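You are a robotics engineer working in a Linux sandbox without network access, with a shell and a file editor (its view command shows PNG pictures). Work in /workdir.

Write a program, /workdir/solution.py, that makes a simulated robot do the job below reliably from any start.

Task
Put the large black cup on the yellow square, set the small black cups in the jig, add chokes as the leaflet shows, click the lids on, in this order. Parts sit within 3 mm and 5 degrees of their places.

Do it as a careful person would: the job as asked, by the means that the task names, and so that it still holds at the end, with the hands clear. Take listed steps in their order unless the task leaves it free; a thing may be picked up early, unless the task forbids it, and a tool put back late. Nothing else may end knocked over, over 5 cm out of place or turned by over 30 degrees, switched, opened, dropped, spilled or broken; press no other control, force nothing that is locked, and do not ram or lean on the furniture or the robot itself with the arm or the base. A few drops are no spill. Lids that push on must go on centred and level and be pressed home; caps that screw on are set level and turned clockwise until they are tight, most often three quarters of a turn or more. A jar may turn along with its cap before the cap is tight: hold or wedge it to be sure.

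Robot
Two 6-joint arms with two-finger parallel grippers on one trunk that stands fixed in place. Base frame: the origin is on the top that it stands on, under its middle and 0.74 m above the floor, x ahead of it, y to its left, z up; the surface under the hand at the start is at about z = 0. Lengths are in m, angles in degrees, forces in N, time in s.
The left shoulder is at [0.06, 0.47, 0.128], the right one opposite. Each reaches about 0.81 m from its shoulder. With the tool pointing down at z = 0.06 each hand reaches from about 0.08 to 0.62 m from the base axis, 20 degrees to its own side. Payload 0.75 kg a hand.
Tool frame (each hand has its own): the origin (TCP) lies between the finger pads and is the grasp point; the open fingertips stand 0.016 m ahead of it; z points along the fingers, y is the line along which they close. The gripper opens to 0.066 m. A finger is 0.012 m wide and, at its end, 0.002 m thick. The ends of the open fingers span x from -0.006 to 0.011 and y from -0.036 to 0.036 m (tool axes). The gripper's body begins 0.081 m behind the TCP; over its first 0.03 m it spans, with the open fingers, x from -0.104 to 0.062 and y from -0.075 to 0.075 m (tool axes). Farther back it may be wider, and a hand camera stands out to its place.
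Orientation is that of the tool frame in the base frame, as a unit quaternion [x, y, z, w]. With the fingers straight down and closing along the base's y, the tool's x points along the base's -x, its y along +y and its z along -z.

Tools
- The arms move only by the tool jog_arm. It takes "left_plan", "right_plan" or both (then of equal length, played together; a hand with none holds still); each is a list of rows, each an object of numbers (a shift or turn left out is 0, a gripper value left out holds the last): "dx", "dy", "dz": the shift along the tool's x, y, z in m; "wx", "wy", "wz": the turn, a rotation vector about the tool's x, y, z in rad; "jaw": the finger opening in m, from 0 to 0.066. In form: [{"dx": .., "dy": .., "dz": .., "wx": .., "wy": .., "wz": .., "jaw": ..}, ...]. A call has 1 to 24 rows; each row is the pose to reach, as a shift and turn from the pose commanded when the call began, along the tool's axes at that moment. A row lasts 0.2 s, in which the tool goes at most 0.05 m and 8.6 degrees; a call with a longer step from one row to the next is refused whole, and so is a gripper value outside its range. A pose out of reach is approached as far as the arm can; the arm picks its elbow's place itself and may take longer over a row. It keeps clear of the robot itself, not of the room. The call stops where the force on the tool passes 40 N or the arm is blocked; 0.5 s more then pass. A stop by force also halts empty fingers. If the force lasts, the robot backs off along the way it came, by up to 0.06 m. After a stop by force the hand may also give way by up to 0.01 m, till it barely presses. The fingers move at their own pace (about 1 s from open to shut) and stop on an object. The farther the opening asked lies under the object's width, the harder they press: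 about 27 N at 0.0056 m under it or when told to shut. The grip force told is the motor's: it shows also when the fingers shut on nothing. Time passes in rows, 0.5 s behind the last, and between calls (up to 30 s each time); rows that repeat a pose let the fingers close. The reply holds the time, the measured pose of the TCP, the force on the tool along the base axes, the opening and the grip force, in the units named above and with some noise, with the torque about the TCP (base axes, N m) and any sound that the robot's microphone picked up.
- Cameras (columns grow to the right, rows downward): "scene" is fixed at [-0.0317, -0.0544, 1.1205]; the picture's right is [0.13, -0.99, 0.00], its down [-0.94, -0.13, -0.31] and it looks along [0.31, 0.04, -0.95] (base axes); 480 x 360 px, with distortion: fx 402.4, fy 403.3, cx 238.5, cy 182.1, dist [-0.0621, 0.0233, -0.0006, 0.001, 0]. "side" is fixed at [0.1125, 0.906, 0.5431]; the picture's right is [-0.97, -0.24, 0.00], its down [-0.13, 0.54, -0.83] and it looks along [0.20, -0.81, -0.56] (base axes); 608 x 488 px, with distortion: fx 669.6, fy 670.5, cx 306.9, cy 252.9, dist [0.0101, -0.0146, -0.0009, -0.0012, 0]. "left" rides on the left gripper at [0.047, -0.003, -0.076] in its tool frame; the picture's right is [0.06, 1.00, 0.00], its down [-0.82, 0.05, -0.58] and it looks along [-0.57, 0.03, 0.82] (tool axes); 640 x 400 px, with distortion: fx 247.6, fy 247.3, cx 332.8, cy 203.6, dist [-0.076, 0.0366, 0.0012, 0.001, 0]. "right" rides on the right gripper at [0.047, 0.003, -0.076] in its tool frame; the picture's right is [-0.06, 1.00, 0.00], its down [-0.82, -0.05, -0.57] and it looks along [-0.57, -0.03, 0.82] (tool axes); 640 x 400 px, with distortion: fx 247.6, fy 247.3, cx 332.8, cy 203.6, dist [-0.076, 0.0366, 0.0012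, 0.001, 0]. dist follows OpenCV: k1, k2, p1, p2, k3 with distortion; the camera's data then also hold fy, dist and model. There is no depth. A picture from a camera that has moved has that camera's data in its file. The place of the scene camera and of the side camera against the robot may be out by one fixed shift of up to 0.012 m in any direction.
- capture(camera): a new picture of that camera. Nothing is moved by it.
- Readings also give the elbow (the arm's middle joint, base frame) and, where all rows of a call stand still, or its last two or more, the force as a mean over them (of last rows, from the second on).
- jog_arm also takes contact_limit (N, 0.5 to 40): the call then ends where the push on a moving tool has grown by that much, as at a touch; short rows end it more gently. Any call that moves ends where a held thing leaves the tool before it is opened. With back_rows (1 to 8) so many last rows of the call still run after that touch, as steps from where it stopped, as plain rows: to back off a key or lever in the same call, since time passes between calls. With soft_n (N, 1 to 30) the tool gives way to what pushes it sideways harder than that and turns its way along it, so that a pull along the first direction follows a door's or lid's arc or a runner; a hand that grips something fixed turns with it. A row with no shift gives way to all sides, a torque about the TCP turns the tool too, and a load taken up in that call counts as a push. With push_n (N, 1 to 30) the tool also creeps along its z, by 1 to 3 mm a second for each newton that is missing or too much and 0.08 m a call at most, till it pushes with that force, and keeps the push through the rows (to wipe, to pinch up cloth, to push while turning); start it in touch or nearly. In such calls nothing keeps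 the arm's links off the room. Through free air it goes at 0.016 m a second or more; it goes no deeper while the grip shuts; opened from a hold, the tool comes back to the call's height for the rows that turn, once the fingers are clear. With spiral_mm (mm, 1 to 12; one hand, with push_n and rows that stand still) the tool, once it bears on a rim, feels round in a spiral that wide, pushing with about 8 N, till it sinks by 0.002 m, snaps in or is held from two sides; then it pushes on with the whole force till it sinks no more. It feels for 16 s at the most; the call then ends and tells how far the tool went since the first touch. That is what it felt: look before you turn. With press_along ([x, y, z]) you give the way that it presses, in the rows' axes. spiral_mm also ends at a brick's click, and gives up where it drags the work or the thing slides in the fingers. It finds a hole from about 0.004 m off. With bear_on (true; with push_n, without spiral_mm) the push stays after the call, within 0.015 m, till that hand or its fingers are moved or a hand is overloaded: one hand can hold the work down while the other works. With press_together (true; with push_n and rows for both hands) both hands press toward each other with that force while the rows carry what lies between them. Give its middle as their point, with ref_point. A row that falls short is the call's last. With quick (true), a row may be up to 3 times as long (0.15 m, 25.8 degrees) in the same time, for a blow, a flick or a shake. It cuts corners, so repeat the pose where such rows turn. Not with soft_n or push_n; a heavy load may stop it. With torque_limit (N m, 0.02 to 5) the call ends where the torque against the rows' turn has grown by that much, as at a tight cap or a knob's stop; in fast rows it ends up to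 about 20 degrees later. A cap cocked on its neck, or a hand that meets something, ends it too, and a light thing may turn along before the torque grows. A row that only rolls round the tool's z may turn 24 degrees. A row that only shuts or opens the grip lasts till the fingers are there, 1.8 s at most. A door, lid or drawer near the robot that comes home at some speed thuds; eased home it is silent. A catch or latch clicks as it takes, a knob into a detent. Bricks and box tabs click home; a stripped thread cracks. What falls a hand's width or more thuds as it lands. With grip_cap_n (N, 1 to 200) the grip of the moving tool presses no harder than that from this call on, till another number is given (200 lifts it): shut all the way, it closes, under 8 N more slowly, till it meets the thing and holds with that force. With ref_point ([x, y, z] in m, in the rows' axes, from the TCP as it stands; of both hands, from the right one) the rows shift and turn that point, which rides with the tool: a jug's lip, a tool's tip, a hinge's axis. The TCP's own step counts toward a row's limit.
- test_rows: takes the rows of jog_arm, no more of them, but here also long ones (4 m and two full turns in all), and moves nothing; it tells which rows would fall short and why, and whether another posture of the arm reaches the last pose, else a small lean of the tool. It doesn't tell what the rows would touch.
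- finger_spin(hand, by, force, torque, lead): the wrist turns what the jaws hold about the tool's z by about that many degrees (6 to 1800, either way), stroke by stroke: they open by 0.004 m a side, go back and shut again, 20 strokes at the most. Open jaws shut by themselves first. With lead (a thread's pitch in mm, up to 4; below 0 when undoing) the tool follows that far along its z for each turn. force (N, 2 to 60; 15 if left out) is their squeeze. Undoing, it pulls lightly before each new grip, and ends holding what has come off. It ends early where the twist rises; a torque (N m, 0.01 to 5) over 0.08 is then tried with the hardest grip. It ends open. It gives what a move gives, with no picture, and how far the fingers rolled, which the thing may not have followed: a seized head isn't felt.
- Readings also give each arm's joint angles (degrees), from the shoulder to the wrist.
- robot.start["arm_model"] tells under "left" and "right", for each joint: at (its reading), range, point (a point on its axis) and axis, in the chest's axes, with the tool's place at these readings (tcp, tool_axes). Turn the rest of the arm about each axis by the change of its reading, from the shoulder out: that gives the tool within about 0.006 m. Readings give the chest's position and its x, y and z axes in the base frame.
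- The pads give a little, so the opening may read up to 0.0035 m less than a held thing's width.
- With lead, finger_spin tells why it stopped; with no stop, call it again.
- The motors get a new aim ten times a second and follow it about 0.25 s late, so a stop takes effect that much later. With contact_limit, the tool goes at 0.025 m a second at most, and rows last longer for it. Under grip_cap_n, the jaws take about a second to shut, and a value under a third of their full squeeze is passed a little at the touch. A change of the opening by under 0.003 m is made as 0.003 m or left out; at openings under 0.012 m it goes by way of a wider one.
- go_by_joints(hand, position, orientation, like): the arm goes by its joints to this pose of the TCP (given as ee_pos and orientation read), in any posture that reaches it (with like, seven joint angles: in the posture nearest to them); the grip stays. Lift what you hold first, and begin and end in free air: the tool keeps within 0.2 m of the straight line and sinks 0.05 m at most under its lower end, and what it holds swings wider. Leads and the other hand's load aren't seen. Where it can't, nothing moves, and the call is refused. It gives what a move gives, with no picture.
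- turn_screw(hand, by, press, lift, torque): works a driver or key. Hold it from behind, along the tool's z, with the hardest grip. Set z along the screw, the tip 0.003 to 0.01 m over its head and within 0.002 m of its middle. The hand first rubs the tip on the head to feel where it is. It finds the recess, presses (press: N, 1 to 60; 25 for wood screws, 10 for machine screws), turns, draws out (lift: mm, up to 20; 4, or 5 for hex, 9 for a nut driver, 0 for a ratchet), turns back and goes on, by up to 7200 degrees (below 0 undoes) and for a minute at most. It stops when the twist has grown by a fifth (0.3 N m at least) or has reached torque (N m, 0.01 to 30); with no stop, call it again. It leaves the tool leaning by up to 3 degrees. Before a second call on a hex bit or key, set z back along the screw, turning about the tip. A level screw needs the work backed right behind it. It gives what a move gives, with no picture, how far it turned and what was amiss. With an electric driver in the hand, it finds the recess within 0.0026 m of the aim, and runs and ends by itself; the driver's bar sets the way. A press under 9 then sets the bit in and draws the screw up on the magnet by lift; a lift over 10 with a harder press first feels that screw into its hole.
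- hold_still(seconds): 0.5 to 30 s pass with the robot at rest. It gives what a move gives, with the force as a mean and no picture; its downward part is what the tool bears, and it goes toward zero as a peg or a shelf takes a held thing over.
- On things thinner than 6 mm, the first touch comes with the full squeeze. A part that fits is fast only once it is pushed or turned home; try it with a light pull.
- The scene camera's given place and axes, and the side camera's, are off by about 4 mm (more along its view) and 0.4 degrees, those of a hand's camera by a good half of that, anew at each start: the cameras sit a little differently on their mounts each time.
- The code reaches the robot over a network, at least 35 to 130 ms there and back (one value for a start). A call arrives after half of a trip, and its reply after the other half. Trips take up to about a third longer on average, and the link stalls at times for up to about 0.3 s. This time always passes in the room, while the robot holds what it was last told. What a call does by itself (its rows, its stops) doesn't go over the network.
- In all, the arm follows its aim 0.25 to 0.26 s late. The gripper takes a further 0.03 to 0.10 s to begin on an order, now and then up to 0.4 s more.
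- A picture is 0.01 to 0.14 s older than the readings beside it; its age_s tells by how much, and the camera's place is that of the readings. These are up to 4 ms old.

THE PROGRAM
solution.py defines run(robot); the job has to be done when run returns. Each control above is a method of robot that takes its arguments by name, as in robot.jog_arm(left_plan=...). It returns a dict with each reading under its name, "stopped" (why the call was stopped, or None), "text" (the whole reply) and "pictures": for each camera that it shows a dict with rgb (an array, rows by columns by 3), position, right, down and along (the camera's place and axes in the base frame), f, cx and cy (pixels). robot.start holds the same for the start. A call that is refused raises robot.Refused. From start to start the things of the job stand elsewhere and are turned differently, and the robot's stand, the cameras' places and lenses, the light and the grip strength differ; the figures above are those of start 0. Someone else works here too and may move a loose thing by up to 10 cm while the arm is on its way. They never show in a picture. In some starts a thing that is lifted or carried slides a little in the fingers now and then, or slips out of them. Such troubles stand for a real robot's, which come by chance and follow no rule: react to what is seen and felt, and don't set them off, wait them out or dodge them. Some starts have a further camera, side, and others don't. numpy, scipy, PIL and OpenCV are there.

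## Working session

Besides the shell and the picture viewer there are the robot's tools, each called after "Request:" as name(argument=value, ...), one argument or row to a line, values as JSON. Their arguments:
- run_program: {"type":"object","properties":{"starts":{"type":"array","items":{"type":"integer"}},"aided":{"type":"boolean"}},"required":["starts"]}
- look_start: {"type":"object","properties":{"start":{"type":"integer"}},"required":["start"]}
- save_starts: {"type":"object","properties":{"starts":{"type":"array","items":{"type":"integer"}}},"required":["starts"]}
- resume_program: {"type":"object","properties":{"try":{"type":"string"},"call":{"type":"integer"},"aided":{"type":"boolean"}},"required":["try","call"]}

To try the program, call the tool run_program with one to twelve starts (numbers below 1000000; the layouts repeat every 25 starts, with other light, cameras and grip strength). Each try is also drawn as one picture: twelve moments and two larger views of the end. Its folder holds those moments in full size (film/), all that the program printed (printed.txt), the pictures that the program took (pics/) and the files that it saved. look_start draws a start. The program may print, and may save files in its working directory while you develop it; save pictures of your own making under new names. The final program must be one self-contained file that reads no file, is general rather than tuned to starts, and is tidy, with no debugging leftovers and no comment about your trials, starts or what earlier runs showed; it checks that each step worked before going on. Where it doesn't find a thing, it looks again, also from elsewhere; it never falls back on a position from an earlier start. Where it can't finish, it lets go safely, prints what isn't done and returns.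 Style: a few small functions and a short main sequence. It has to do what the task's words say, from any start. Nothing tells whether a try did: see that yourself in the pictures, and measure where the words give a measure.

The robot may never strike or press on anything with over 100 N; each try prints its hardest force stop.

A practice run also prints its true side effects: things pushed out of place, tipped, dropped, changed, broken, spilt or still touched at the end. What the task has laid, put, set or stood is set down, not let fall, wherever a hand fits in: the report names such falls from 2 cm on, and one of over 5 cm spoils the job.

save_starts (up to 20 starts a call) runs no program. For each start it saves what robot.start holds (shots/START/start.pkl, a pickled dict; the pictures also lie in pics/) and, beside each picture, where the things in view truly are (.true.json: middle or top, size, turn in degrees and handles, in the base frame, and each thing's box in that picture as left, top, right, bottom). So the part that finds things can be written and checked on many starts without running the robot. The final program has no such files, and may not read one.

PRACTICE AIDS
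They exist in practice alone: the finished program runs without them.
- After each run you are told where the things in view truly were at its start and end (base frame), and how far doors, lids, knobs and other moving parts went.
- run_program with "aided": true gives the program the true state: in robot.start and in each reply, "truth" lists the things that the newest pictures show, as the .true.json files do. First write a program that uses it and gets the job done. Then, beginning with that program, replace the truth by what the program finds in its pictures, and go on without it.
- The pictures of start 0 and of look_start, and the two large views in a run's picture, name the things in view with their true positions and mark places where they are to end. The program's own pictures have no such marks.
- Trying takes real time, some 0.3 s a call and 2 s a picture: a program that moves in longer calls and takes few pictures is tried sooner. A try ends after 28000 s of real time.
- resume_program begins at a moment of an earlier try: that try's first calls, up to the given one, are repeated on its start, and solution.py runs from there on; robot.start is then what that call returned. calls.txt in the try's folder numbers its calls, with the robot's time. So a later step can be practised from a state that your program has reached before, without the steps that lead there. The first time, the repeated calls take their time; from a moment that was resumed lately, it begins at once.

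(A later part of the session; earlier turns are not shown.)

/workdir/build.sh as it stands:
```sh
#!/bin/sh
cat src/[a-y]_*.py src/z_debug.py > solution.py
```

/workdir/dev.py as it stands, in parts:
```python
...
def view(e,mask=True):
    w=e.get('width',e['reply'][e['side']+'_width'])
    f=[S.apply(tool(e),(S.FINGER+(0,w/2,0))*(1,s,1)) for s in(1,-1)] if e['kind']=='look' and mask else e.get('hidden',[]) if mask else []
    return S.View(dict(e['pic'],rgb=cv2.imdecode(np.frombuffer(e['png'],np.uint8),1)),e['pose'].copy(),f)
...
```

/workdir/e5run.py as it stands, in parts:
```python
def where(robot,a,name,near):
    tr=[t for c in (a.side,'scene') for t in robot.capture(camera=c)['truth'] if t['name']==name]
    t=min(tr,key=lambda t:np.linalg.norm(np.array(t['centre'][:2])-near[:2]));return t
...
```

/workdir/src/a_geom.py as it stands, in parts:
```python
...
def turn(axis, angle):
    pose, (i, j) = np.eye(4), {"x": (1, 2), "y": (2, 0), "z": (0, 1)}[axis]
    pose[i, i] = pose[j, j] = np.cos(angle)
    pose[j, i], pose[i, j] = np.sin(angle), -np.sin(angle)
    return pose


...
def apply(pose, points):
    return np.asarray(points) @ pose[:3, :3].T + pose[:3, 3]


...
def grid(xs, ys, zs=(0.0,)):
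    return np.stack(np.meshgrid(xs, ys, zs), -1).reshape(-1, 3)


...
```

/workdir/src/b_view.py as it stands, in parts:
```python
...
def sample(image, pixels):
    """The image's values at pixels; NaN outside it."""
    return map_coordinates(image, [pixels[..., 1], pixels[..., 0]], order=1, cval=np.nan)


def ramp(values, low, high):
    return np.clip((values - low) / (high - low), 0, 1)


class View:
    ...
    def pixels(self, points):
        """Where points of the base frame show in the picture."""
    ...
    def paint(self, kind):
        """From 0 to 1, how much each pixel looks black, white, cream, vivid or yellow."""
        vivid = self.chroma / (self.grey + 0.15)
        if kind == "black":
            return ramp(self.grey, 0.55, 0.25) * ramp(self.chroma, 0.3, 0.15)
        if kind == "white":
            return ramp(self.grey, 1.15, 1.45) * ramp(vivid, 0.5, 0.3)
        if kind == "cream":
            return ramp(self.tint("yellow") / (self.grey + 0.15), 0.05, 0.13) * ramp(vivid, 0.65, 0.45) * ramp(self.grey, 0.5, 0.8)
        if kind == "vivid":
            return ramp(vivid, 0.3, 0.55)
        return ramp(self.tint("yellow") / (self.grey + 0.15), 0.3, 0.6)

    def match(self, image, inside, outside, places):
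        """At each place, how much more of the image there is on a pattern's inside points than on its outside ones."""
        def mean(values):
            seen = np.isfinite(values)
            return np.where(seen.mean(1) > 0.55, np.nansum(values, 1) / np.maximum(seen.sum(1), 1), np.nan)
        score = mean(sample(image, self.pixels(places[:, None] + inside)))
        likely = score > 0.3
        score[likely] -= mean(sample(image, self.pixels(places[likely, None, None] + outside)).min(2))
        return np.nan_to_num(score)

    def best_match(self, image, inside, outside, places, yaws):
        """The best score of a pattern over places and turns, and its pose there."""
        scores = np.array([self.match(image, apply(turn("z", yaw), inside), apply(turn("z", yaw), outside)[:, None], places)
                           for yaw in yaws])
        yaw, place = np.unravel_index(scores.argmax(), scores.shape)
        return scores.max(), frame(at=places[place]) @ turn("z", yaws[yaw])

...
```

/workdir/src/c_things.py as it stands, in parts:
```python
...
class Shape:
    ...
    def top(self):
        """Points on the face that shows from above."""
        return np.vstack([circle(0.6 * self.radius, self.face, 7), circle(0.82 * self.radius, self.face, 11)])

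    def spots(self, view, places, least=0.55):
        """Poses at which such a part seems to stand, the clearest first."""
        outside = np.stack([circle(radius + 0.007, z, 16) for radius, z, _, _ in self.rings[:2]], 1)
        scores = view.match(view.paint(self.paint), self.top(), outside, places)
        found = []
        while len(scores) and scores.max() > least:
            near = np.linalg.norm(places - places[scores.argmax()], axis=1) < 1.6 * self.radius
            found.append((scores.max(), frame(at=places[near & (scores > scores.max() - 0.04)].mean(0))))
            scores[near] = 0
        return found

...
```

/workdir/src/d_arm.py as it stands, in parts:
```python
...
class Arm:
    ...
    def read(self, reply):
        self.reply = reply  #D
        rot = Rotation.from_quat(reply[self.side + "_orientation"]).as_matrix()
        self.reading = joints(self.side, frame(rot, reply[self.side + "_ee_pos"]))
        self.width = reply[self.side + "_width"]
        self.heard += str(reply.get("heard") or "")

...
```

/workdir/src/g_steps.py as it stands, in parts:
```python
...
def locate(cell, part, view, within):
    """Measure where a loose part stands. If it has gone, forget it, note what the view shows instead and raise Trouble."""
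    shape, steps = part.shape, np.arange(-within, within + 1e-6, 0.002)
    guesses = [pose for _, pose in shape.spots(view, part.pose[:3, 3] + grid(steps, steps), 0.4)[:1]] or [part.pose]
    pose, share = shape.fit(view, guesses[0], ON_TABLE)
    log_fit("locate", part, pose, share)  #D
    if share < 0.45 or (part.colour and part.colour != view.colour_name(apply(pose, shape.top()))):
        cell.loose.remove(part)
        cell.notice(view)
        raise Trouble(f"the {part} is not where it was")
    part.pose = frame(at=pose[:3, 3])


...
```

View /workdir/v/a.png

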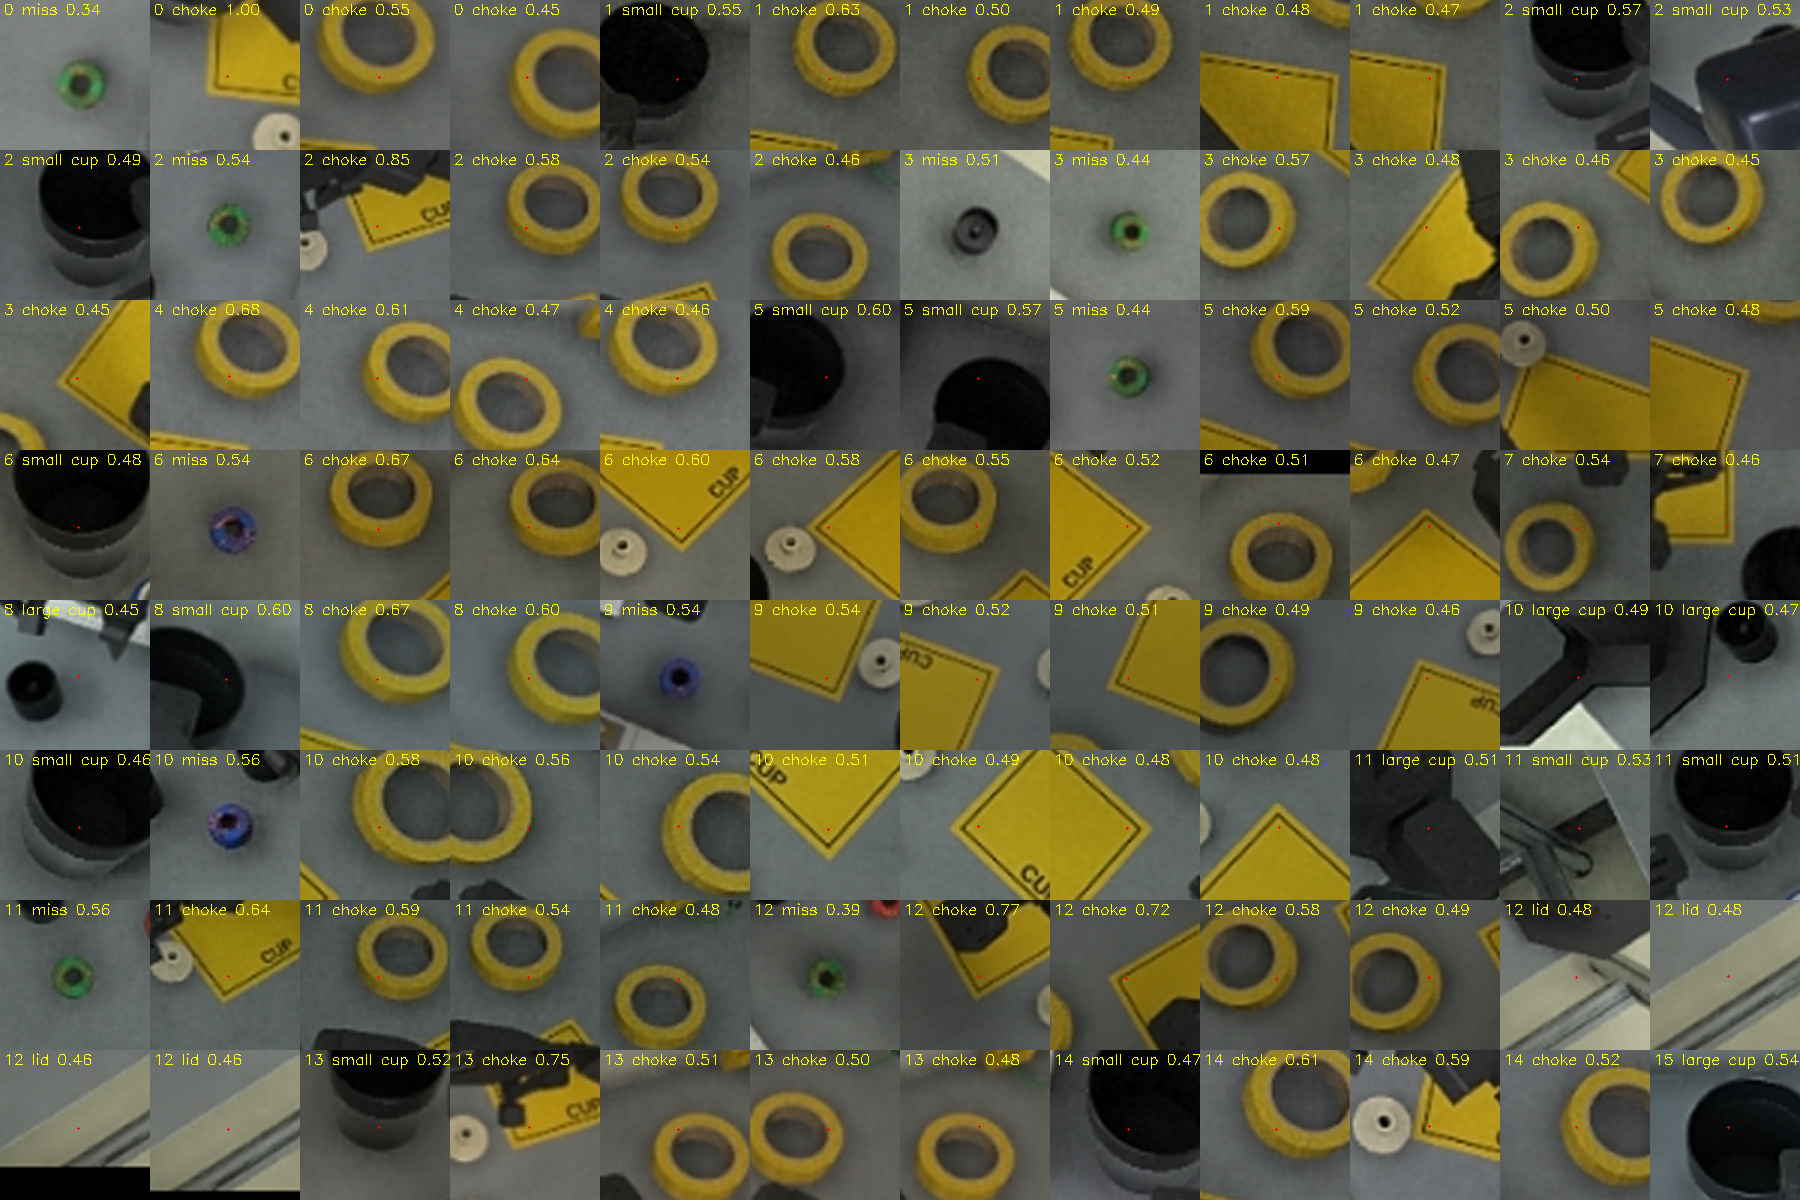

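```bash
cd /workdir; cat > ed.py <<'E'
def sub(p,a,b):
    p='src/'+p if not p.startswith(('src','t','dev')) else p
    s=open(p).read();assert s.count(a)==1,(p,s.count(a),a);open(p,'w').write(s.replace(a,b))
E
python - <<'E'
from ed import sub
sub('b_view.py','''        vivid = self.chroma / (self.grey + 0.15)
        if kind == "black":
            return ramp(self.grey, 0.55, 0.25) * ramp(self.chroma, 0.3, 0.15)
''','''        vivid = self.chroma / (self.grey + 0.15)
        if kind == "black":
            return ramp(self.grey, 0.62, 0.35) * ramp(self.chroma, 0.2, 0.1)
''')
sub('b_view.py','''            return ramp(vivid, 0.3, 0.55)
''','''            cool = np.maximum(self.rgb[..., 1] - self.rgb[..., 0], self.rgb[..., 2] - self.rgb[..., 1]) / (self.grey + 0.15)
            return np.maximum(ramp(vivid, 0.35, 0.55), ramp(vivid, 0.13, 0.25) * ramp(cool, 0.0, 0.08))
''')
sub('b_view.py','''    def match(self, image, inside, outside, places):
        """At each place, how much more of the image there is on a pattern's inside points than on its outside ones."""
        def mean(values):
            seen = np.isfinite(values)
            return np.where(seen.mean(1) > 0.55, np.nansum(values, 1) / np.maximum(seen.sum(1), 1), np.nan)
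        score = mean(sample(image, self.pixels(places[:, None] + inside)))
        likely = score > 0.3
        score[likely] -= mean(sample(image, self.pixels(places[likely, None, None] + outside)).min(2))
        return np.nan_to_num(score)
''','''    def match(self, image, inside, outside, places, shown=0.8):
        """At each place, how well the image covers a pattern's inside points and spares its outside ones.

        Each outside point comes with alternatives; a share of the pattern, at least shown, must be in view.
        """
        def mean(values):
            seen = np.isfinite(values)
            return np.where(seen.mean(1) > shown, np.nansum(values, 1) / np.maximum(seen.sum(1), 1), np.nan)
        score = mean(sample(image, self.pixels(places[:, None] + inside)))
        likely = score > 0.3
        score[likely] -= 1.6 * mean(sample(image, self.pixels(places[likely, None, None] + outside)).min(2))
        return np.nan_to_num(score)
''')
sub('b_view.py','''apply(turn("z", yaw), outside)[:, None], places)''','''apply(turn("z", yaw), outside)[:, None], places, 0.6)''')
sub('c_things.py','''places, least=0.55):''','''places, least=0.6, shown=0.8):''')
sub('c_things.py','''self.top(), outside, places)''','''self.top(), outside, places, shown)''')
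sub('g_steps.py','''grid(steps, steps), 0.4)''','''grid(steps, steps), 0.3, 0.4)''')
sub('t11.py','sc>.45','sc>.5');sub('t11.py','sc<.6:','sc<.7:')
E
./build.sh; python t11.py
```

```text
small black cup 95 [0.5288 0.7251 0.9315 0.9793] [ 4.3  8.6 12.1]
yellow choke 20 [0.9504 0.9544 0.9831 0.9901] [4.3 7.7 8.1]
green choke 21 [0.8184 0.8322 0.8706 0.9259] [ 3.2  6.7 10. ]
cream lid 100 [0.6094 0.7502 0.88   0.939 ] [3.8 6.4 8.5]
red choke 25 [0.8902 0.9193 0.9825 0.9946] [4.1 8.8 9.4]
large black cup 17 [0.5414 0.5882 0.7882 0.867 ] [3.8 7.1 7.8]
blue choke 15 [0.9093 0.9338 0.9705 0.9798] [3.6 6.2 7.6]
```

View /workdir/v/a.png

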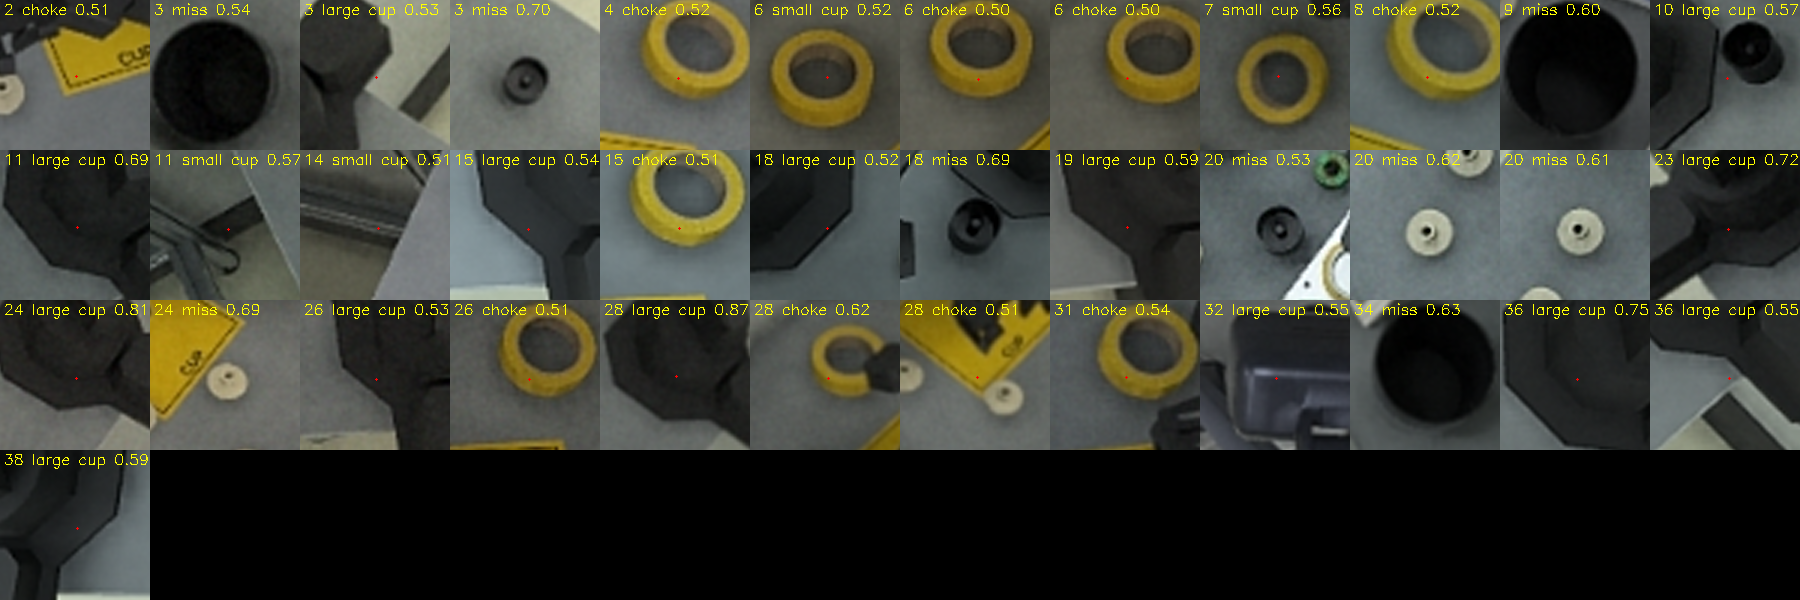

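```bash
cd /workdir; ls; wc -l src/*.py; cat src/a_geom.py src/b_view.py
```

```text
build.sh
cal.pkl
camlib.py
dev.py
e1.py
e2.py
e3.py
e3run.py
e4run.py
e5run.py
ed.py
lib0.py
mont.py
pics
runs
shots
show.py
solution.py
src
src0
start0
stats.py
t1.py
t10.py
t11.py
t2.py
t3.py
t4.py
t5.py
t6.py
t7.py
t8.py
v
vis0.py
  106 src/a_geom.py
  141 src/b_view.py
  164 src/c_things.py
  178 src/d_arm.py
   95 src/e_plan.py
  154 src/f_cell.py
  275 src/g_steps.py
   29 src/z_debug.py
 1142 total
"""Pot four chokes: the large cup goes on its square, then cups, chokes and lids go into the jig.

The arms are soft and read a few degrees wrong, so each is first calibrated on the jig, and every
grasp and every insertion is measured with the camera of the hand that does it.
"""
from dataclasses import dataclass
from itertools import product

import cv2
import numpy as np
from scipy.ndimage import map_coordinates
from scipy.optimize import least_squares
from scipy.spatial.transform import Rotation

RAD = np.pi / 180


class Trouble(Exception):
    """A step did not work; the caller may look again and retry."""


# ---------------------------------------------------------------- geometry

SHOULDER = {"left": np.array([0.06, 0.47, 0.128]), "right": np.array([0.06, -0.47, 0.128])}
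UPPER_ARM, FOREARM, HAND = 0.30585, 0.3, 0.1998
TIPS = np.array([0.004, 0.0, 0.016])        # middle of the fingertips in the tool frame


def frame(rot=np.eye(3), at=(0, 0, 0)):
    pose = np.eye(4)
    pose[:3, :3], pose[:3, 3] = rot, at
    return pose


def shift(x=0.0, y=0.0, z=0.0):
    return frame(at=(x, y, z))


def turn(axis, angle):
    pose, (i, j) = np.eye(4), {"x": (1, 2), "y": (2, 0), "z": (0, 1)}[axis]
    pose[i, i] = pose[j, j] = np.cos(angle)
    pose[j, i], pose[i, j] = np.sin(angle), -np.sin(angle)
    return pose


def inv(pose):
    return frame(pose[:3, :3].T, -pose[:3, :3].T @ pose[:3, 3])


def apply(pose, points):
    return np.asarray(points) @ pose[:3, :3].T + pose[:3, 3]


def twist(six):
    """The pose of a shift and a rotation vector."""
    return frame(cv2.Rodrigues(np.array(six[3:], float))[0], six[:3])


def untwist(pose):
    return np.r_[pose[:3, 3], Rotation.from_matrix(pose[:3, :3]).as_rotvec()]


def apart(one, other):
    """Level distance between two poses."""
    return np.linalg.norm(one[:2, 3] - other[:2, 3])


def circle(radius, z, count=48):
    angle = np.arange(count) * 2 * np.pi / count
    return np.c_[radius * np.cos(angle), radius * np.sin(angle), np.full(count, z)]


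def grid(xs, ys, zs=(0.0,)):
    return np.stack(np.meshgrid(xs, ys, zs), -1).reshape(-1, 3)


def links(side, q):
    """Frames at the elbow, the wrist and the tool for six joint angles."""
    elbow = frame(at=SHOULDER[side]) @ turn("z", q[0]) @ turn("y", q[1]) @ shift(z=UPPER_ARM) @ turn("y", q[2])
    wrist = elbow @ shift(z=FOREARM) @ turn("z", q[3]) @ turn("y", q[4])
    return elbow, wrist, wrist @ turn("z", q[5]) @ shift(z=HAND)


def forward(side, q):
    return links(side, q)[2]


def joints(side, pose, least_bend=0.0):
    """Joint angles for a tool pose, elbow up; where it is out of reach, the nearest to it."""
    wrist = pose[:3, 3] - HAND * pose[:3, 2] - SHOULDER[side]
    far = np.linalg.norm(wrist)
    bend = np.arccos(np.clip((far**2 - UPPER_ARM**2 - FOREARM**2) / (2 * UPPER_ARM * FOREARM), -1, np.cos(least_bend)))
    lean = np.arccos(wrist[2] / far) - np.arctan2(FOREARM * np.sin(bend), UPPER_ARM + FOREARM * np.cos(bend))
    waist = np.arctan2(wrist[1], wrist[0])
    m = (turn("z", waist) @ turn("y", lean + bend))[:3, :3].T @ pose[:3, :3]
    return np.array([waist, lean, bend, np.arctan2(m[1, 2], m[0, 2]), np.arccos(np.clip(m[2, 2], -1, 1)),
                     np.arctan2(m[2, 1], -m[2, 0])])


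def facing(yaw, tilt=0.0):
    """Fingers down, camera looking toward yaw, the tips tilted that way about the closing axis."""
    return turn("z", yaw) @ turn("y", np.pi - tilt)


def bearing(side, pose):
    return np.arctan2(pose[1, 3] - SHOULDER[side][1], pose[0, 3] - SHOULDER[side][0])


# ---------------------------------------------------------------- pictures

TABLE = grid(np.arange(-0.04, 0.7, 0.005), np.arange(-0.74, 0.74, 0.005))
HUES = {"red": 5, "yellow": 43, "green": 110, "blue": 245}


def camera_pose(picture):
    axes = np.array([picture["right"], picture["down"], picture["along"]]).T
    return frame(Rotation.from_matrix(axes).as_matrix(), picture["position"])


def sample(image, pixels):
    """The image's values at pixels; NaN outside it."""
    return map_coordinates(image, [pixels[..., 1], pixels[..., 0]], order=1, cval=np.nan)


def ramp(values, low, high):
    return np.clip((values - low) / (high - low), 0, 1)


class View:
    """A picture with its lens and its pose, scaled so that the table is a neutral grey of 1."""

    def __init__(self, picture, pose, hidden=()):
        self.picture = picture  #D
        self.pose, self.rgb = pose, picture["rgb"].astype(np.float32)
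        self.focal = np.array([picture["f"], picture.get("fy", picture["f"])])
        self.middle = np.array([picture["cx"], picture["cy"]])
        self.dist = np.array(picture.get("dist", np.zeros(5)), float)
        for outline in hidden:
            cv2.fillConvexPoly(self.rgb, cv2.convexHull(self.pixels(outline).astype(np.int32)), (np.nan,) * 3)
        self.rgb /= self.table_colour()
        self.grey, self.chroma = self.rgb.mean(2), np.ptp(self.rgb, axis=2)

    def table_colour(self):
        colours = self.colours(TABLE[::37])
        colours = colours[np.isfinite(colours[:, 0])] if np.isfinite(colours).sum() > 30 else self.rgb[:100].reshape(-1, 3)
        grey = colours.mean(1)
        plain = (np.ptp(colours, axis=1) < 0.35 * grey) & (grey > 0.6 * np.median(grey))
        return np.median(colours[plain] if plain.any() else colours, 0) + 1

    def pixels(self, points):
        """Where points of the base frame show in the picture."""
        local = (np.asarray(points) - self.pose[:3, 3]) @ self.pose[:3, :3]
        x, y = np.moveaxis(np.clip(local[..., :2] / np.maximum(local[..., 2:], 1e-3), -3, 3), -1, 0)
        k1, k2, p1, p2, k3 = self.dist
        r2 = x * x + y * y
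        grow = 1 + r2 * (k1 + r2 * (k2 + r2 * k3))
        return self.middle + self.focal * np.stack([x * grow + 2 * p1 * x * y + p2 * (r2 + 2 * x * x),
                                                    y * grow + 2 * p2 * x * y + p1 * (r2 + 2 * y * y)], -1)

    def colours(self, points):
        pixels = self.pixels(points)
        return np.stack([sample(self.rgb[..., k], pixels) for k in range(3)], -1)

    def colour_name(self, points):
        """The nearest of the four colours to the mean colour at these points."""
        mean = np.nansum(self.colours(points), 0).astype(np.float32)
        hue = cv2.cvtColor(mean[None, None], cv2.COLOR_RGB2HSV)[0, 0, 0]
        return min(HUES, key=lambda name: abs((hue - HUES[name] + 180) % 360 - 180))

    def tint(self, colour):
        r, g, b = np.moveaxis(self.rgb, 2, 0)
        if colour == "yellow":
            return np.minimum(r, g) - b
        main, one, other = {"red": (r, g, b), "green": (g, r, b), "blue": (b, r, g)}[colour]
        return main - np.maximum(one, other)

    def paint(self, kind):
        """From 0 to 1, how much each pixel looks black, white, cream, vivid or yellow."""
        vivid = self.chroma / (self.grey + 0.15)
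        if kind == "black":
            return ramp(self.grey, 0.62, 0.35) * ramp(self.chroma, 0.2, 0.1)
        if kind == "white":
            return ramp(self.grey, 1.15, 1.45) * ramp(vivid, 0.5, 0.3)
        if kind == "cream":
            return ramp(self.tint("yellow") / (self.grey + 0.15), 0.05, 0.13) * ramp(vivid, 0.65, 0.45) * ramp(self.grey, 0.5, 0.8)
        if kind == "vivid":
            cool = np.maximum(self.rgb[..., 1] - self.rgb[..., 0], self.rgb[..., 2] - self.rgb[..., 1]) / (self.grey + 0.15)
            return np.maximum(ramp(vivid, 0.35, 0.55), ramp(vivid, 0.13, 0.25) * ramp(cool, 0.0, 0.08))
        return ramp(self.tint("yellow") / (self.grey + 0.15), 0.3, 0.6)

    def match(self, image, inside, outside, places, shown=0.8):
        """At each place, how well the image covers a pattern's inside points and spares its outside ones.

        Each outside point comes with alternatives; a share of the pattern, at least shown, must be in view.
        """
        def mean(values):
            seen = np.isfinite(values)
            return np.where(seen.mean(1) > shown, np.nansum(values, 1) / np.maximum(seen.sum(1), 1), np.nan)
        score = mean(sample(image, self.pixels(places[:, None] + inside)))
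        likely = score > 0.3
        score[likely] -= 1.6 * mean(sample(image, self.pixels(places[likely, None, None] + outside)).min(2))
        return np.nan_to_num(score)

    def best_match(self, image, inside, outside, places, yaws):
        """The best score of a pattern over places and turns, and its pose there."""
        scores = np.array([self.match(image, apply(turn("z", yaw), inside), apply(turn("z", yaw), outside)[:, None], places, 0.6)
                           for yaw in yaws])
        yaw, place = np.unravel_index(scores.argmax(), scores.shape)
        return scores.max(), frame(at=places[place]) @ turn("z", yaws[yaw])

    def edges(self, image, pose, points, along, outward, reach, least):
        """Near each point of a model's edge, where the image falls most toward the outward side.

        Gives the points at which it falls by at least so much, the pixels found for them and the edge's normals.
        """
        pixels = self.pixels(apply(pose, points))
        tangent = self.pixels(apply(pose, points + 1e-4 * along)) - pixels
        normals = tangent[:, ::-1] * (1, -1) / (np.linalg.norm(tangent, axis=1, keepdims=True) + 1e-12)
        normals *= np.sign(((self.pixels(apply(pose, points + 1e-4 * outward)) - pixels) * normals).sum(1))[:, None]
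        steps = np.arange(-reach - 2, reach + 2.01, 0.5)
        profile = sample(image, pixels[:, None] + steps[:, None] * normals[:, None])
        fall = np.nan_to_num(profile[:, :-4] - profile[:, 4:])
        best = np.argmax(fall[:, 1:-1], 1) + 1
        before, peak, after = (fall[np.arange(len(fall)), best + k] for k in (-1, 0, 1))
        off = steps[best + 2] + np.clip(0.25 * (before - after) / np.minimum(before - 2 * peak + after, -1e-6), -0.5, 0.5)
        ok = (peak > least) & (peak >= before) & (peak >= after)
        return points[ok], (pixels + off[:, None] * normals)[ok], normals[ok]

    def fit(self, guess, measure, doubt, reaches, slack=1.0):
        """Move a model until its edges lie on the picture's.

        measure(pose, reach) gives a list of edges; doubt is how far the guess may be off, by shift and turn.
        Gives the pose and the edges that agree with it within slack pixels.
        """
        doubt, move = np.asarray(doubt, float), np.zeros(6)
        for reach in reaches:
            points, found, normals = map(np.concatenate, zip(*measure(guess @ twist(move * doubt), reach)))

            def misses(trial):
                return ((self.pixels(apply(guess @ twist(trial * doubt), points)) - found) * normals).sum(1) / slack
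            for _ in range(4):
                miss = misses(move)
                slope = np.array([misses(move + 1e-3 * unit) - miss for unit in np.eye(6)]).T / 1e-3
                weight = 1 / (1 + (miss / (0.15 + 0.15 * reach))**2)
                move -= np.linalg.solve(slope.T * weight @ slope + np.eye(6), slope.T * weight @ miss + move)
        good = abs(misses(move)) < 1
        return guess @ twist(move * doubt), (points[good], found[good], normals[good])
```

```bash
cd /workdir; cat src/c_things.py src/d_arm.py
```

```text
# ---------------------------------------------------------------- the things of the job

@dataclass(frozen=True)
class Shape:
    """A kind of round part, with its origin in the middle of its foot."""
    name: str
    radius: float
    height: float
    face: float         # height of the face that shows from above
    paint: str
    rings: tuple        # round edges: radius, height, facing up (1) or down (-1) or seen all round (0), outward sign
    tips: float         # height of the fingertips in a grip
    span: float         # opening in a grip
    wide: float         # opening on the way down
    aside: float = 0.0  # distance of the grip from the axis

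    def top(self):
        """Points on the face that shows from above."""
        return np.vstack([circle(0.6 * self.radius, self.face, 7), circle(0.82 * self.radius, self.face, 11)])

    def spots(self, view, places, least=0.6, shown=0.8):
        """Poses at which such a part seems to stand, the clearest first."""
        outside = np.stack([circle(radius + 0.007, z, 16) for radius, z, _, _ in self.rings[:2]], 1)
        scores = view.match(view.paint(self.paint), self.top(), outside, places, shown)
        found = []
        while len(scores) and scores.max() > least:
            near = np.linalg.norm(places - places[scores.argmax()], axis=1) < 1.6 * self.radius
            found.append((scores.max(), frame(at=places[near & (scores > scores.max() - 0.04)].mean(0))))
            scores[near] = 0
        return found

    def fit(self, view, guess, doubt):
        """The part's pose in this view, and the share of its outline that agrees with it."""
        image, least = (-np.sqrt(view.grey + 0.02), 0.05) if self.paint == "black" else (view.chroma, 0.06)
        radial, shown = circle(1, 0, 64), []

        def measure(pose, reach):
            eye, edges, shown[:] = apply(inv(pose), view.pose[:3, 3]), [], []
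            for radius, z, cap, sign in self.rings:
                points = circle(radius, z, 64)
                keep = cap * (eye[2] - z) * ((eye - points) * radial).sum(1) <= 0
                shown.append(np.isfinite(sample(image, view.pixels(apply(pose, points[keep])))).sum())
                edges.append(view.edges(image, pose, points[keep], np.cross((0, 0, 1), radial[keep]), sign * radial[keep],
                                        reach, least))
            return edges
        widest = 1.5 * doubt[0] * view.focal[0] / np.linalg.norm(apply(guess, (0, 0, self.face)) - view.pose[:3, 3])
        reaches = np.geomspace(max(widest, 3), 2, 5).round()
        pose, edges = view.fit(guess, measure, doubt, reaches, 1.5 if self.paint == "vivid" else 1.0)
        self.__dict__["edges"] = edges  #D
        return pose, len(edges[0]) / max(sum(shown), 24)


LARGE_CUP = Shape("large cup", 0.065, 0.125, 0.125, "black", ((0.065, 0.125, 1, 1), (0.05, 0, -1, 1)),
                  0.105, 0.003, 0.03, 0.0635)
CUP = Shape("small cup", 0.026, 0.036, 0.036, "black", ((0.026, 0.036, 0, 1), (0.026, 0, -1, 1)), 0.021, 0.0503, 0.066)
CHOKE = Shape("choke", 0.0215, 0.022, 0.021, "vivid", ((0.0208, 0.0205, 1, 1), (0.0208, 0.0015, -1, 1)), 0.016, 0.042, 0.066)
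LID = Shape("lid", 0.026, 0.023, 0.009, "cream", ((0.026, 0.009, 1, 1), (0.026, 0.006, -1, 1), (0.0057, 0.023, 0, -1)),
            0.0125, 0.0175, 0.045)


@dataclass(eq=False)
class Part:
    shape: Shape
    pose: np.ndarray
    colour: str = ""

    def __str__(self):
        return f"{self.colour} {self.shape.name}".strip()


PLATE_TOP, PLATE_HALF, NEST_PITCH = 0.006, 0.1, 0.09
BAND_RADIUS, NEST_RADIUS, NEST_HEIGHT, NEST_FLOOR = 0.041, 0.0326, 0.0113, 0.002


class Jig:
    """The jig's pose, with its origin on the plate, and its nests by colour."""

    def __init__(self, pose, nests):
        self.pose, self.nests = pose, nests

    @classmethod
    def find(cls, view):
        """The jig, where the view shows four bands of four colours; else None."""
        middles = grid((-NEST_PITCH / 2, NEST_PITCH / 2), (-NEST_PITCH / 2, NEST_PITCH / 2))
        band = circle(BAND_RADIUS - 0.004, 0, 12)
        image = cv2.dilate(view.paint("vivid"), np.ones((3, 3)))
        score, pose = view.best_match(image, np.vstack(middles[:, None] + band), np.vstack(middles[:, None] + 0.5 * band),
                                      TABLE[np.linalg.norm(TABLE[:, :2] - (0.3, 0), axis=1) < 0.3] + (0, 0, PLATE_TOP),
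                                      np.arange(-40, 41, 10) * RAD)
        nests = {view.colour_name(apply(pose, middle + band)): middle for middle in middles}
        note("jig", score, mm(pose[:3, 3]), list(nests))  #D
        return cls(pose, nests) if score > 0.5 and len(nests) == 4 else None

    def nest(self, colour, pose=None):
        return (self.pose if pose is None else pose) @ frame(at=self.nests[colour])

    def fit(self, view, doubt, reaches):
        """The jig's pose as this view shows it, from the edges of the coloured bands."""
        tints = {colour: view.tint(colour) for colour in self.nests}
        radial = circle(1, 0, 64)

        def measure(pose, reach):
            eye, edges = apply(inv(pose), view.pose[:3, 3]), []
            for colour, middle in self.nests.items():
                for radius, sign in ((BAND_RADIUS, 1), (NEST_RADIUS, -1))[:1 + (reach < 4)]:
                    over = radius * radial + (eye - middle - radius * radial) * NEST_HEIGHT / eye[2]
                    rays = radial[np.linalg.norm(over[:, :2], axis=1) > NEST_RADIUS + 0.002 + 0.001 * sign]
                    edge = view.edges(tints[colour], pose, middle + radius * rays, np.cross((0, 0, 1), rays), sign * rays,
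                                      reach, 0.1)
                    lit = sample(view.grey, edge[1] + 3 * edge[2]) > 0.55
                    edges.append([column[lit] for column in edge])
            return edges
        return view.fit(self.pose, measure, doubt, reaches)

    def slide(self, view, most):
        """Turn a view's pose so that the bands fall roughly where its picture has them."""
        slides = np.mgrid[-most:most + 1:2, -most:most + 1:2].reshape(2, -1).T
        score = 0
        for colour in self.nests:
            band = view.pixels(apply(self.nest(colour), circle(BAND_RADIUS - 0.003, 0, 24)))
            tint = cv2.GaussianBlur(np.clip(np.nan_to_num(view.tint(colour)), 0, 0.4), (0, 0), most / 30)
            score = score + np.nan_to_num(sample(tint, band + slides[:, None])).sum(1)
        middle = view.pixels(self.pose[:3, 3]) - view.middle
        rays = [np.r_[pixel / view.focal, 1] for pixel in (middle, middle + slides[np.argmax(score)])]
        view.pose = view.pose @ frame(Rotation.align_vectors(rays[:1], rays[1:])[0].as_matrix())


SQUARE_HALF = 0.09


def square_sides(half, count):
    """Points round a square, and the directions along and out of its sides there."""
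    side = np.c_[np.full(count, half), np.linspace(-0.85, 0.85, count) * half, np.zeros(count)]
    turns = [turn("z", k * np.pi / 2) for k in range(4)]
    return [np.vstack([apply(t, row) for t in turns]) for row in (side, np.tile((0, 1, 0), (count, 1)), np.tile((1, 0, 0), (count, 1)))]


def spot_square(view):
    return view.best_match(view.paint("yellow"), square_sides(SQUARE_HALF - 0.015, 5)[0], square_sides(SQUARE_HALF + 0.01, 5)[0],
                           TABLE[::3], np.arange(-40, 41, 10) * RAD)


def fit_square(view, guess, doubt, reaches):
    image = view.tint("yellow")
    return view.fit(guess, lambda pose, reach: [view.edges(image, pose, *square_sides(SQUARE_HALF, 30), reach, 0.35)],
                    doubt, reaches)


LEAFLET_HALF, LEAFLET_DEPTH, LEAFLET_HEIGHT = 0.21, 0.193, 0.265


def leaflet_face(across, up):
    """Points on the leaflet, from the middle of its lower edge; it leans back along x."""
    return grid(up, across)[:, [0, 1, 0]] * (LEAFLET_DEPTH, LEAFLET_HALF, LEAFLET_HEIGHT)


def spot_leaflet(view):
    ends = grid((0.0, 0.02), (-LEAFLET_HALF - 0.02, LEAFLET_HALF + 0.02))
    return view.best_match(cv2.dilate(view.paint("white"), np.ones((3, 3))),
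                           leaflet_face(np.linspace(-0.95, 0.95, 9), (0.03, 0.4, 0.75)),
                           np.vstack([grid((-0.012,), np.linspace(-0.19, 0.19, 9)), ends]),
                           TABLE[TABLE[:, 0] > 0.35][::3], np.arange(-20, 21, 4) * RAD)


# ---------------------------------------------------------------- arms

STIFFNESS = np.array([43, 265, 227, 10, 37, 10])        # of the joints, in N m per rad
FINGER = np.array([(0.014, -0.001, 0.018), (-0.002, -0.001, 0.018), (0.014, 0.003, 0.018), (-0.02, -0.001, -0.06),
                   (0.019, 0.026, -0.03), (0.019, 0.06, -0.04), (-0.02, 0.06, -0.06)])


def gravity(q):
    """How hard gravity turns each joint, on a scale where 1 is the arm stretched out level."""
    pitch = q[1] + q[2]
    hand = np.sin(pitch + q[4] * np.cos(q[3]))
    outer = 0.8 * np.sin(pitch) + 0.2 * hand
    return np.array([0, 0.55 * np.sin(q[1]) + 0.45 * outer, outer, 0, hand, 0])


class Arm:
    """One arm. It learns its joints' sag and friction, and leads its aim by that much."""

    def __init__(self, robot, side):
        self.robot, self.side = robot, side
        self.offset = np.zeros(6)                       # true joint angle less its reading
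        self.lead = RAD * np.array([[0, 0, 0, 0, 0, 0],                       # constant,
                                    [0, -1.4, -0.7, 0, -0.2, 0],              # times gravity,
                                    [0.28, 0.55, 0.44, 0.2, 0.15, 0.3]]).T    # times direction
        self.doubt = np.tile(np.diag([0.1, 0.4, 0.12])**2 * RAD**2, (6, 1, 1))
        self.way = np.zeros(6)                          # the direction in which each joint last turned
        self.aim = None                                 # commanded joint angles
        self.load = np.zeros(3), 0.0                    # where a held weight hangs in the tool frame, and how much
        self.held, self.grip = None, None               # the part in the fingers, and its pose in the tool frame
        self.heard = ""
        self.read(robot.start)
        self.mount = self.given_mount = inv(self.pose) @ camera_pose(robot.start["pictures"][side])

    def read(self, reply):
        self.reply = reply  #D
        rot = Rotation.from_quat(reply[self.side + "_orientation"]).as_matrix()
        self.reading = joints(self.side, frame(rot, reply[self.side + "_ee_pos"]))
        self.width = reply[self.side + "_width"]
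        self.heard += str(reply.get("heard") or "")

    @property
    def q(self):
        return self.reading + self.offset

    @property
    def pose(self):
        return forward(self.side, self.q)

    def bending(self, q, point, force):
        """How far the joints give under an upward force at a point of the tool frame."""
        heights = [apply(forward(self.side, q + 1e-4 * unit), point)[2] for unit in np.r_[np.zeros((1, 6)), np.eye(6)]]
        return force * (heights[1:] - heights[0]) / 1e-4 / STIFFNESS

    def led(self, q, way):
        """The aim that brings the joints to q when they arrive turning this way."""
        carried = self.bending(q, *self.load) if self.load[1] else 0
        return q - self.offset + (self.lead * np.c_[np.ones(6), gravity(q), way]).sum(1) + carried

    def fix_aim(self):
        """Rows count from the commanded pose, so make that pose known by an absolute move on the spot."""
        self.aim, self.way = self.led(self.q, np.zeros(6)), np.zeros(6)
        pose = forward(self.side, self.aim)
        try:
            self.read(self.robot.go_by_joints(hand=self.side, position=pose[:3, 3].tolist(),
                                              orientation=Rotation.from_matrix(pose[:3, :3]).as_quat().tolist()))
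        except self.robot.Refused as why:
            note("fix_aim refused", why)  #D
            self.aim = self.reading

    def send(self, aims, jaw=None):
        """Play joint aims as rows; a stopped call raises Trouble."""
        for first in range(0, len(aims), 24):
            back = inv(forward(self.side, self.aim))
            rows = [dict(zip(("dx", "dy", "dz", "wx", "wy", "wz"), untwist(back @ forward(self.side, aim)).tolist()),
                         **({} if jaw is None else {"jaw": jaw})) for aim in aims[first:first + 24]]
            reply = self.robot.jog_arm(**{self.side + "_plan": rows})
            self.read(reply)
            self.aim = aims[first:first + 24][-1]
            record("jog", self)  #D
            if reply["stopped"]:
                self.fix_aim()
                raise Trouble(f"the {self.side} arm stopped: {reply['stopped']}")

    def follow(self, path, jaw=None, learn=True):
        """Go through joint angles, one set a row."""
        last, aims = self.q, [self.aim]
        for q in path:
            moving = abs(q - last) > 0.04 * RAD
            self.way = np.where(moving, np.sign(q - last), self.way)
            last = np.where(moving, q, last)
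            aims.append(np.where(moving, self.led(q, self.way), aims[-1]))
        self.send(aims[1:] + aims[-1:], jaw)
        if learn:
            terms = np.c_[np.ones(6), gravity(last), self.way]
            for j in np.flatnonzero(aims[-1] != aims[0]):
                self.doubt[j] += np.diag([0.05, 0, 0.02])**2 * RAD**2
                spread = self.doubt[j] @ terms[j]
                gain = spread / (terms[j] @ spread + (0.12 * RAD)**2)
                self.lead[j] += gain * np.clip(last[j] - self.q[j], -RAD, RAD)
                self.doubt[j] -= np.outer(gain, spread)

    def run(self, path, step=0.03, jaw=None):
        """Follow a finely given path of joint angles, easing in and out, by at most step a row."""
        poses = [forward(self.side, q) for q in path]
        moves = np.array([untwist(inv(one) @ other) for one, other in zip(poses, poses[1:])]).reshape(-1, 2, 3)
        rows = np.r_[0, np.cumsum((np.linalg.norm(moves, axis=2) / (step, 5.5 * RAD)).max(1) + 1e-6)]
        count = int(np.ceil(1.57 * rows[-1]))
        marks = rows[-1] * (0.5 - 0.5 * np.cos(np.pi * np.arange(1, count + 1) / count))
        self.follow(np.array([np.interp(marks, rows, angles) for angles in np.transpose(path)]).T, jaw)

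    def glide(self, goal, step=0.015, jaw=None):
        """Go straight to a tool pose nearby."""
        start = self.pose
        move = untwist(inv(start) @ goal)
        self.run([joints(self.side, start @ twist(move * part), 15 * RAD) for part in np.linspace(0, 1, 12)], step, jaw)

    def lower(self, goal, step=0.004):
        """Sink toward a tool pose and on until something bears the tool; gives how far above the goal that is."""
        for height in np.arange(self.pose[2, 3] - goal[2, 3] - step, -0.02, -step):
            self.follow([joints(self.side, shift(z=height) @ goal)], learn=False)
            if self.pose[2, 3] - goal[2, 3] - height > 0.006:
                break
        return self.pose[2, 3] - goal[2, 3]

    def press(self, q, force):
        """From the joint angles q, bear straight down on what is under the fingertips."""
        give = self.bending(q, TIPS, -force)
        self.way = np.sign(give) * (abs(give) > 0.2 * RAD)
        goal = self.led(q, self.way) + give
        self.send(list(np.linspace(self.aim, goal, 4)[[1, 2, 3, 3]]))

    def ease(self):
        """Stay, but stop pushing."""
        self.way = np.zeros(6)
        self.send(list(np.linspace(self.aim, self.led(self.q, self.way), 5)[1:]))

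    def set_jaw(self, jaw):
        self.send([self.aim] * 3, jaw)

    def outlines(self):
        """Boxes round the upper arm, the forearm and the hand."""
        elbow, wrist, tool = links(self.side, self.q)
        cube = 0.035 * grid((-1, 1), (-1, 1), (-1, 1))
        ends = [SHOULDER[self.side] + cube, elbow[:3, 3] + 1.5 * cube, wrist[:3, 3] + cube]
        hand = np.vstack([grid((-0.03, 0.05), (-0.08, 0.08), (-0.12, -0.06)), grid((-0.12,), (-0.035, 0.035), (-0.16, -0.08)),
                          grid((0,), (-0.04, 0.04), (0.02,))])
        return [np.vstack(ends[:2]), np.vstack(ends[1:]), np.vstack([ends[2], apply(tool, hand)])]

    def look(self):
        reply = self.robot.capture(camera=self.side)
        picture = reply["pictures"][self.side]
        self.reading = joints(self.side, camera_pose(picture) @ inv(self.given_mount))
        fingers = [apply(self.pose, (FINGER + (0, self.width / 2, 0)) * (1, sign, 1)) for sign in (1, -1)]
        view = View(picture, self.pose @ self.mount, fingers)
        record("look", self, view, truth=reply.get("truth"))  #D
        return view


def calibrate(arms, jig, sightings):
    """Fit joint offsets, camera mounts and the jig's pose to the band edges in the hands' pictures."""
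    doubt = np.r_[[0.02, 0.02, 0.0005, 5 * RAD],
                  np.tile(np.r_[RAD * np.array([0.7, 0.7, 0.7, 2, 2, 3]), [0.002] * 3, [0.3 * RAD] * 3], 2)]
    rough = jig.pose

    def misses(scaled):
        x = scaled * doubt
        jig.pose = rough @ shift(*x[:3]) @ turn("z", x[3])
        for arm, own in zip(arms, x[4:].reshape(2, 12)):
            arm.offset, arm.mount = own[:6], arm.given_mount @ twist(own[6:])
        out = [scaled]
        for arm, reading, view, (points, found, normals) in sightings:
            view.pose = forward(arm.side, reading + arm.offset) @ arm.mount
            out.append(0.3 * ((view.pixels(apply(jig.pose, points)) - found) * normals).sum(1))
        return np.concatenate(out)
    left = misses(least_squares(misses, np.zeros(len(doubt)), loss="soft_l1").x)[len(doubt):] / 0.3
    return np.median(abs(left))
```

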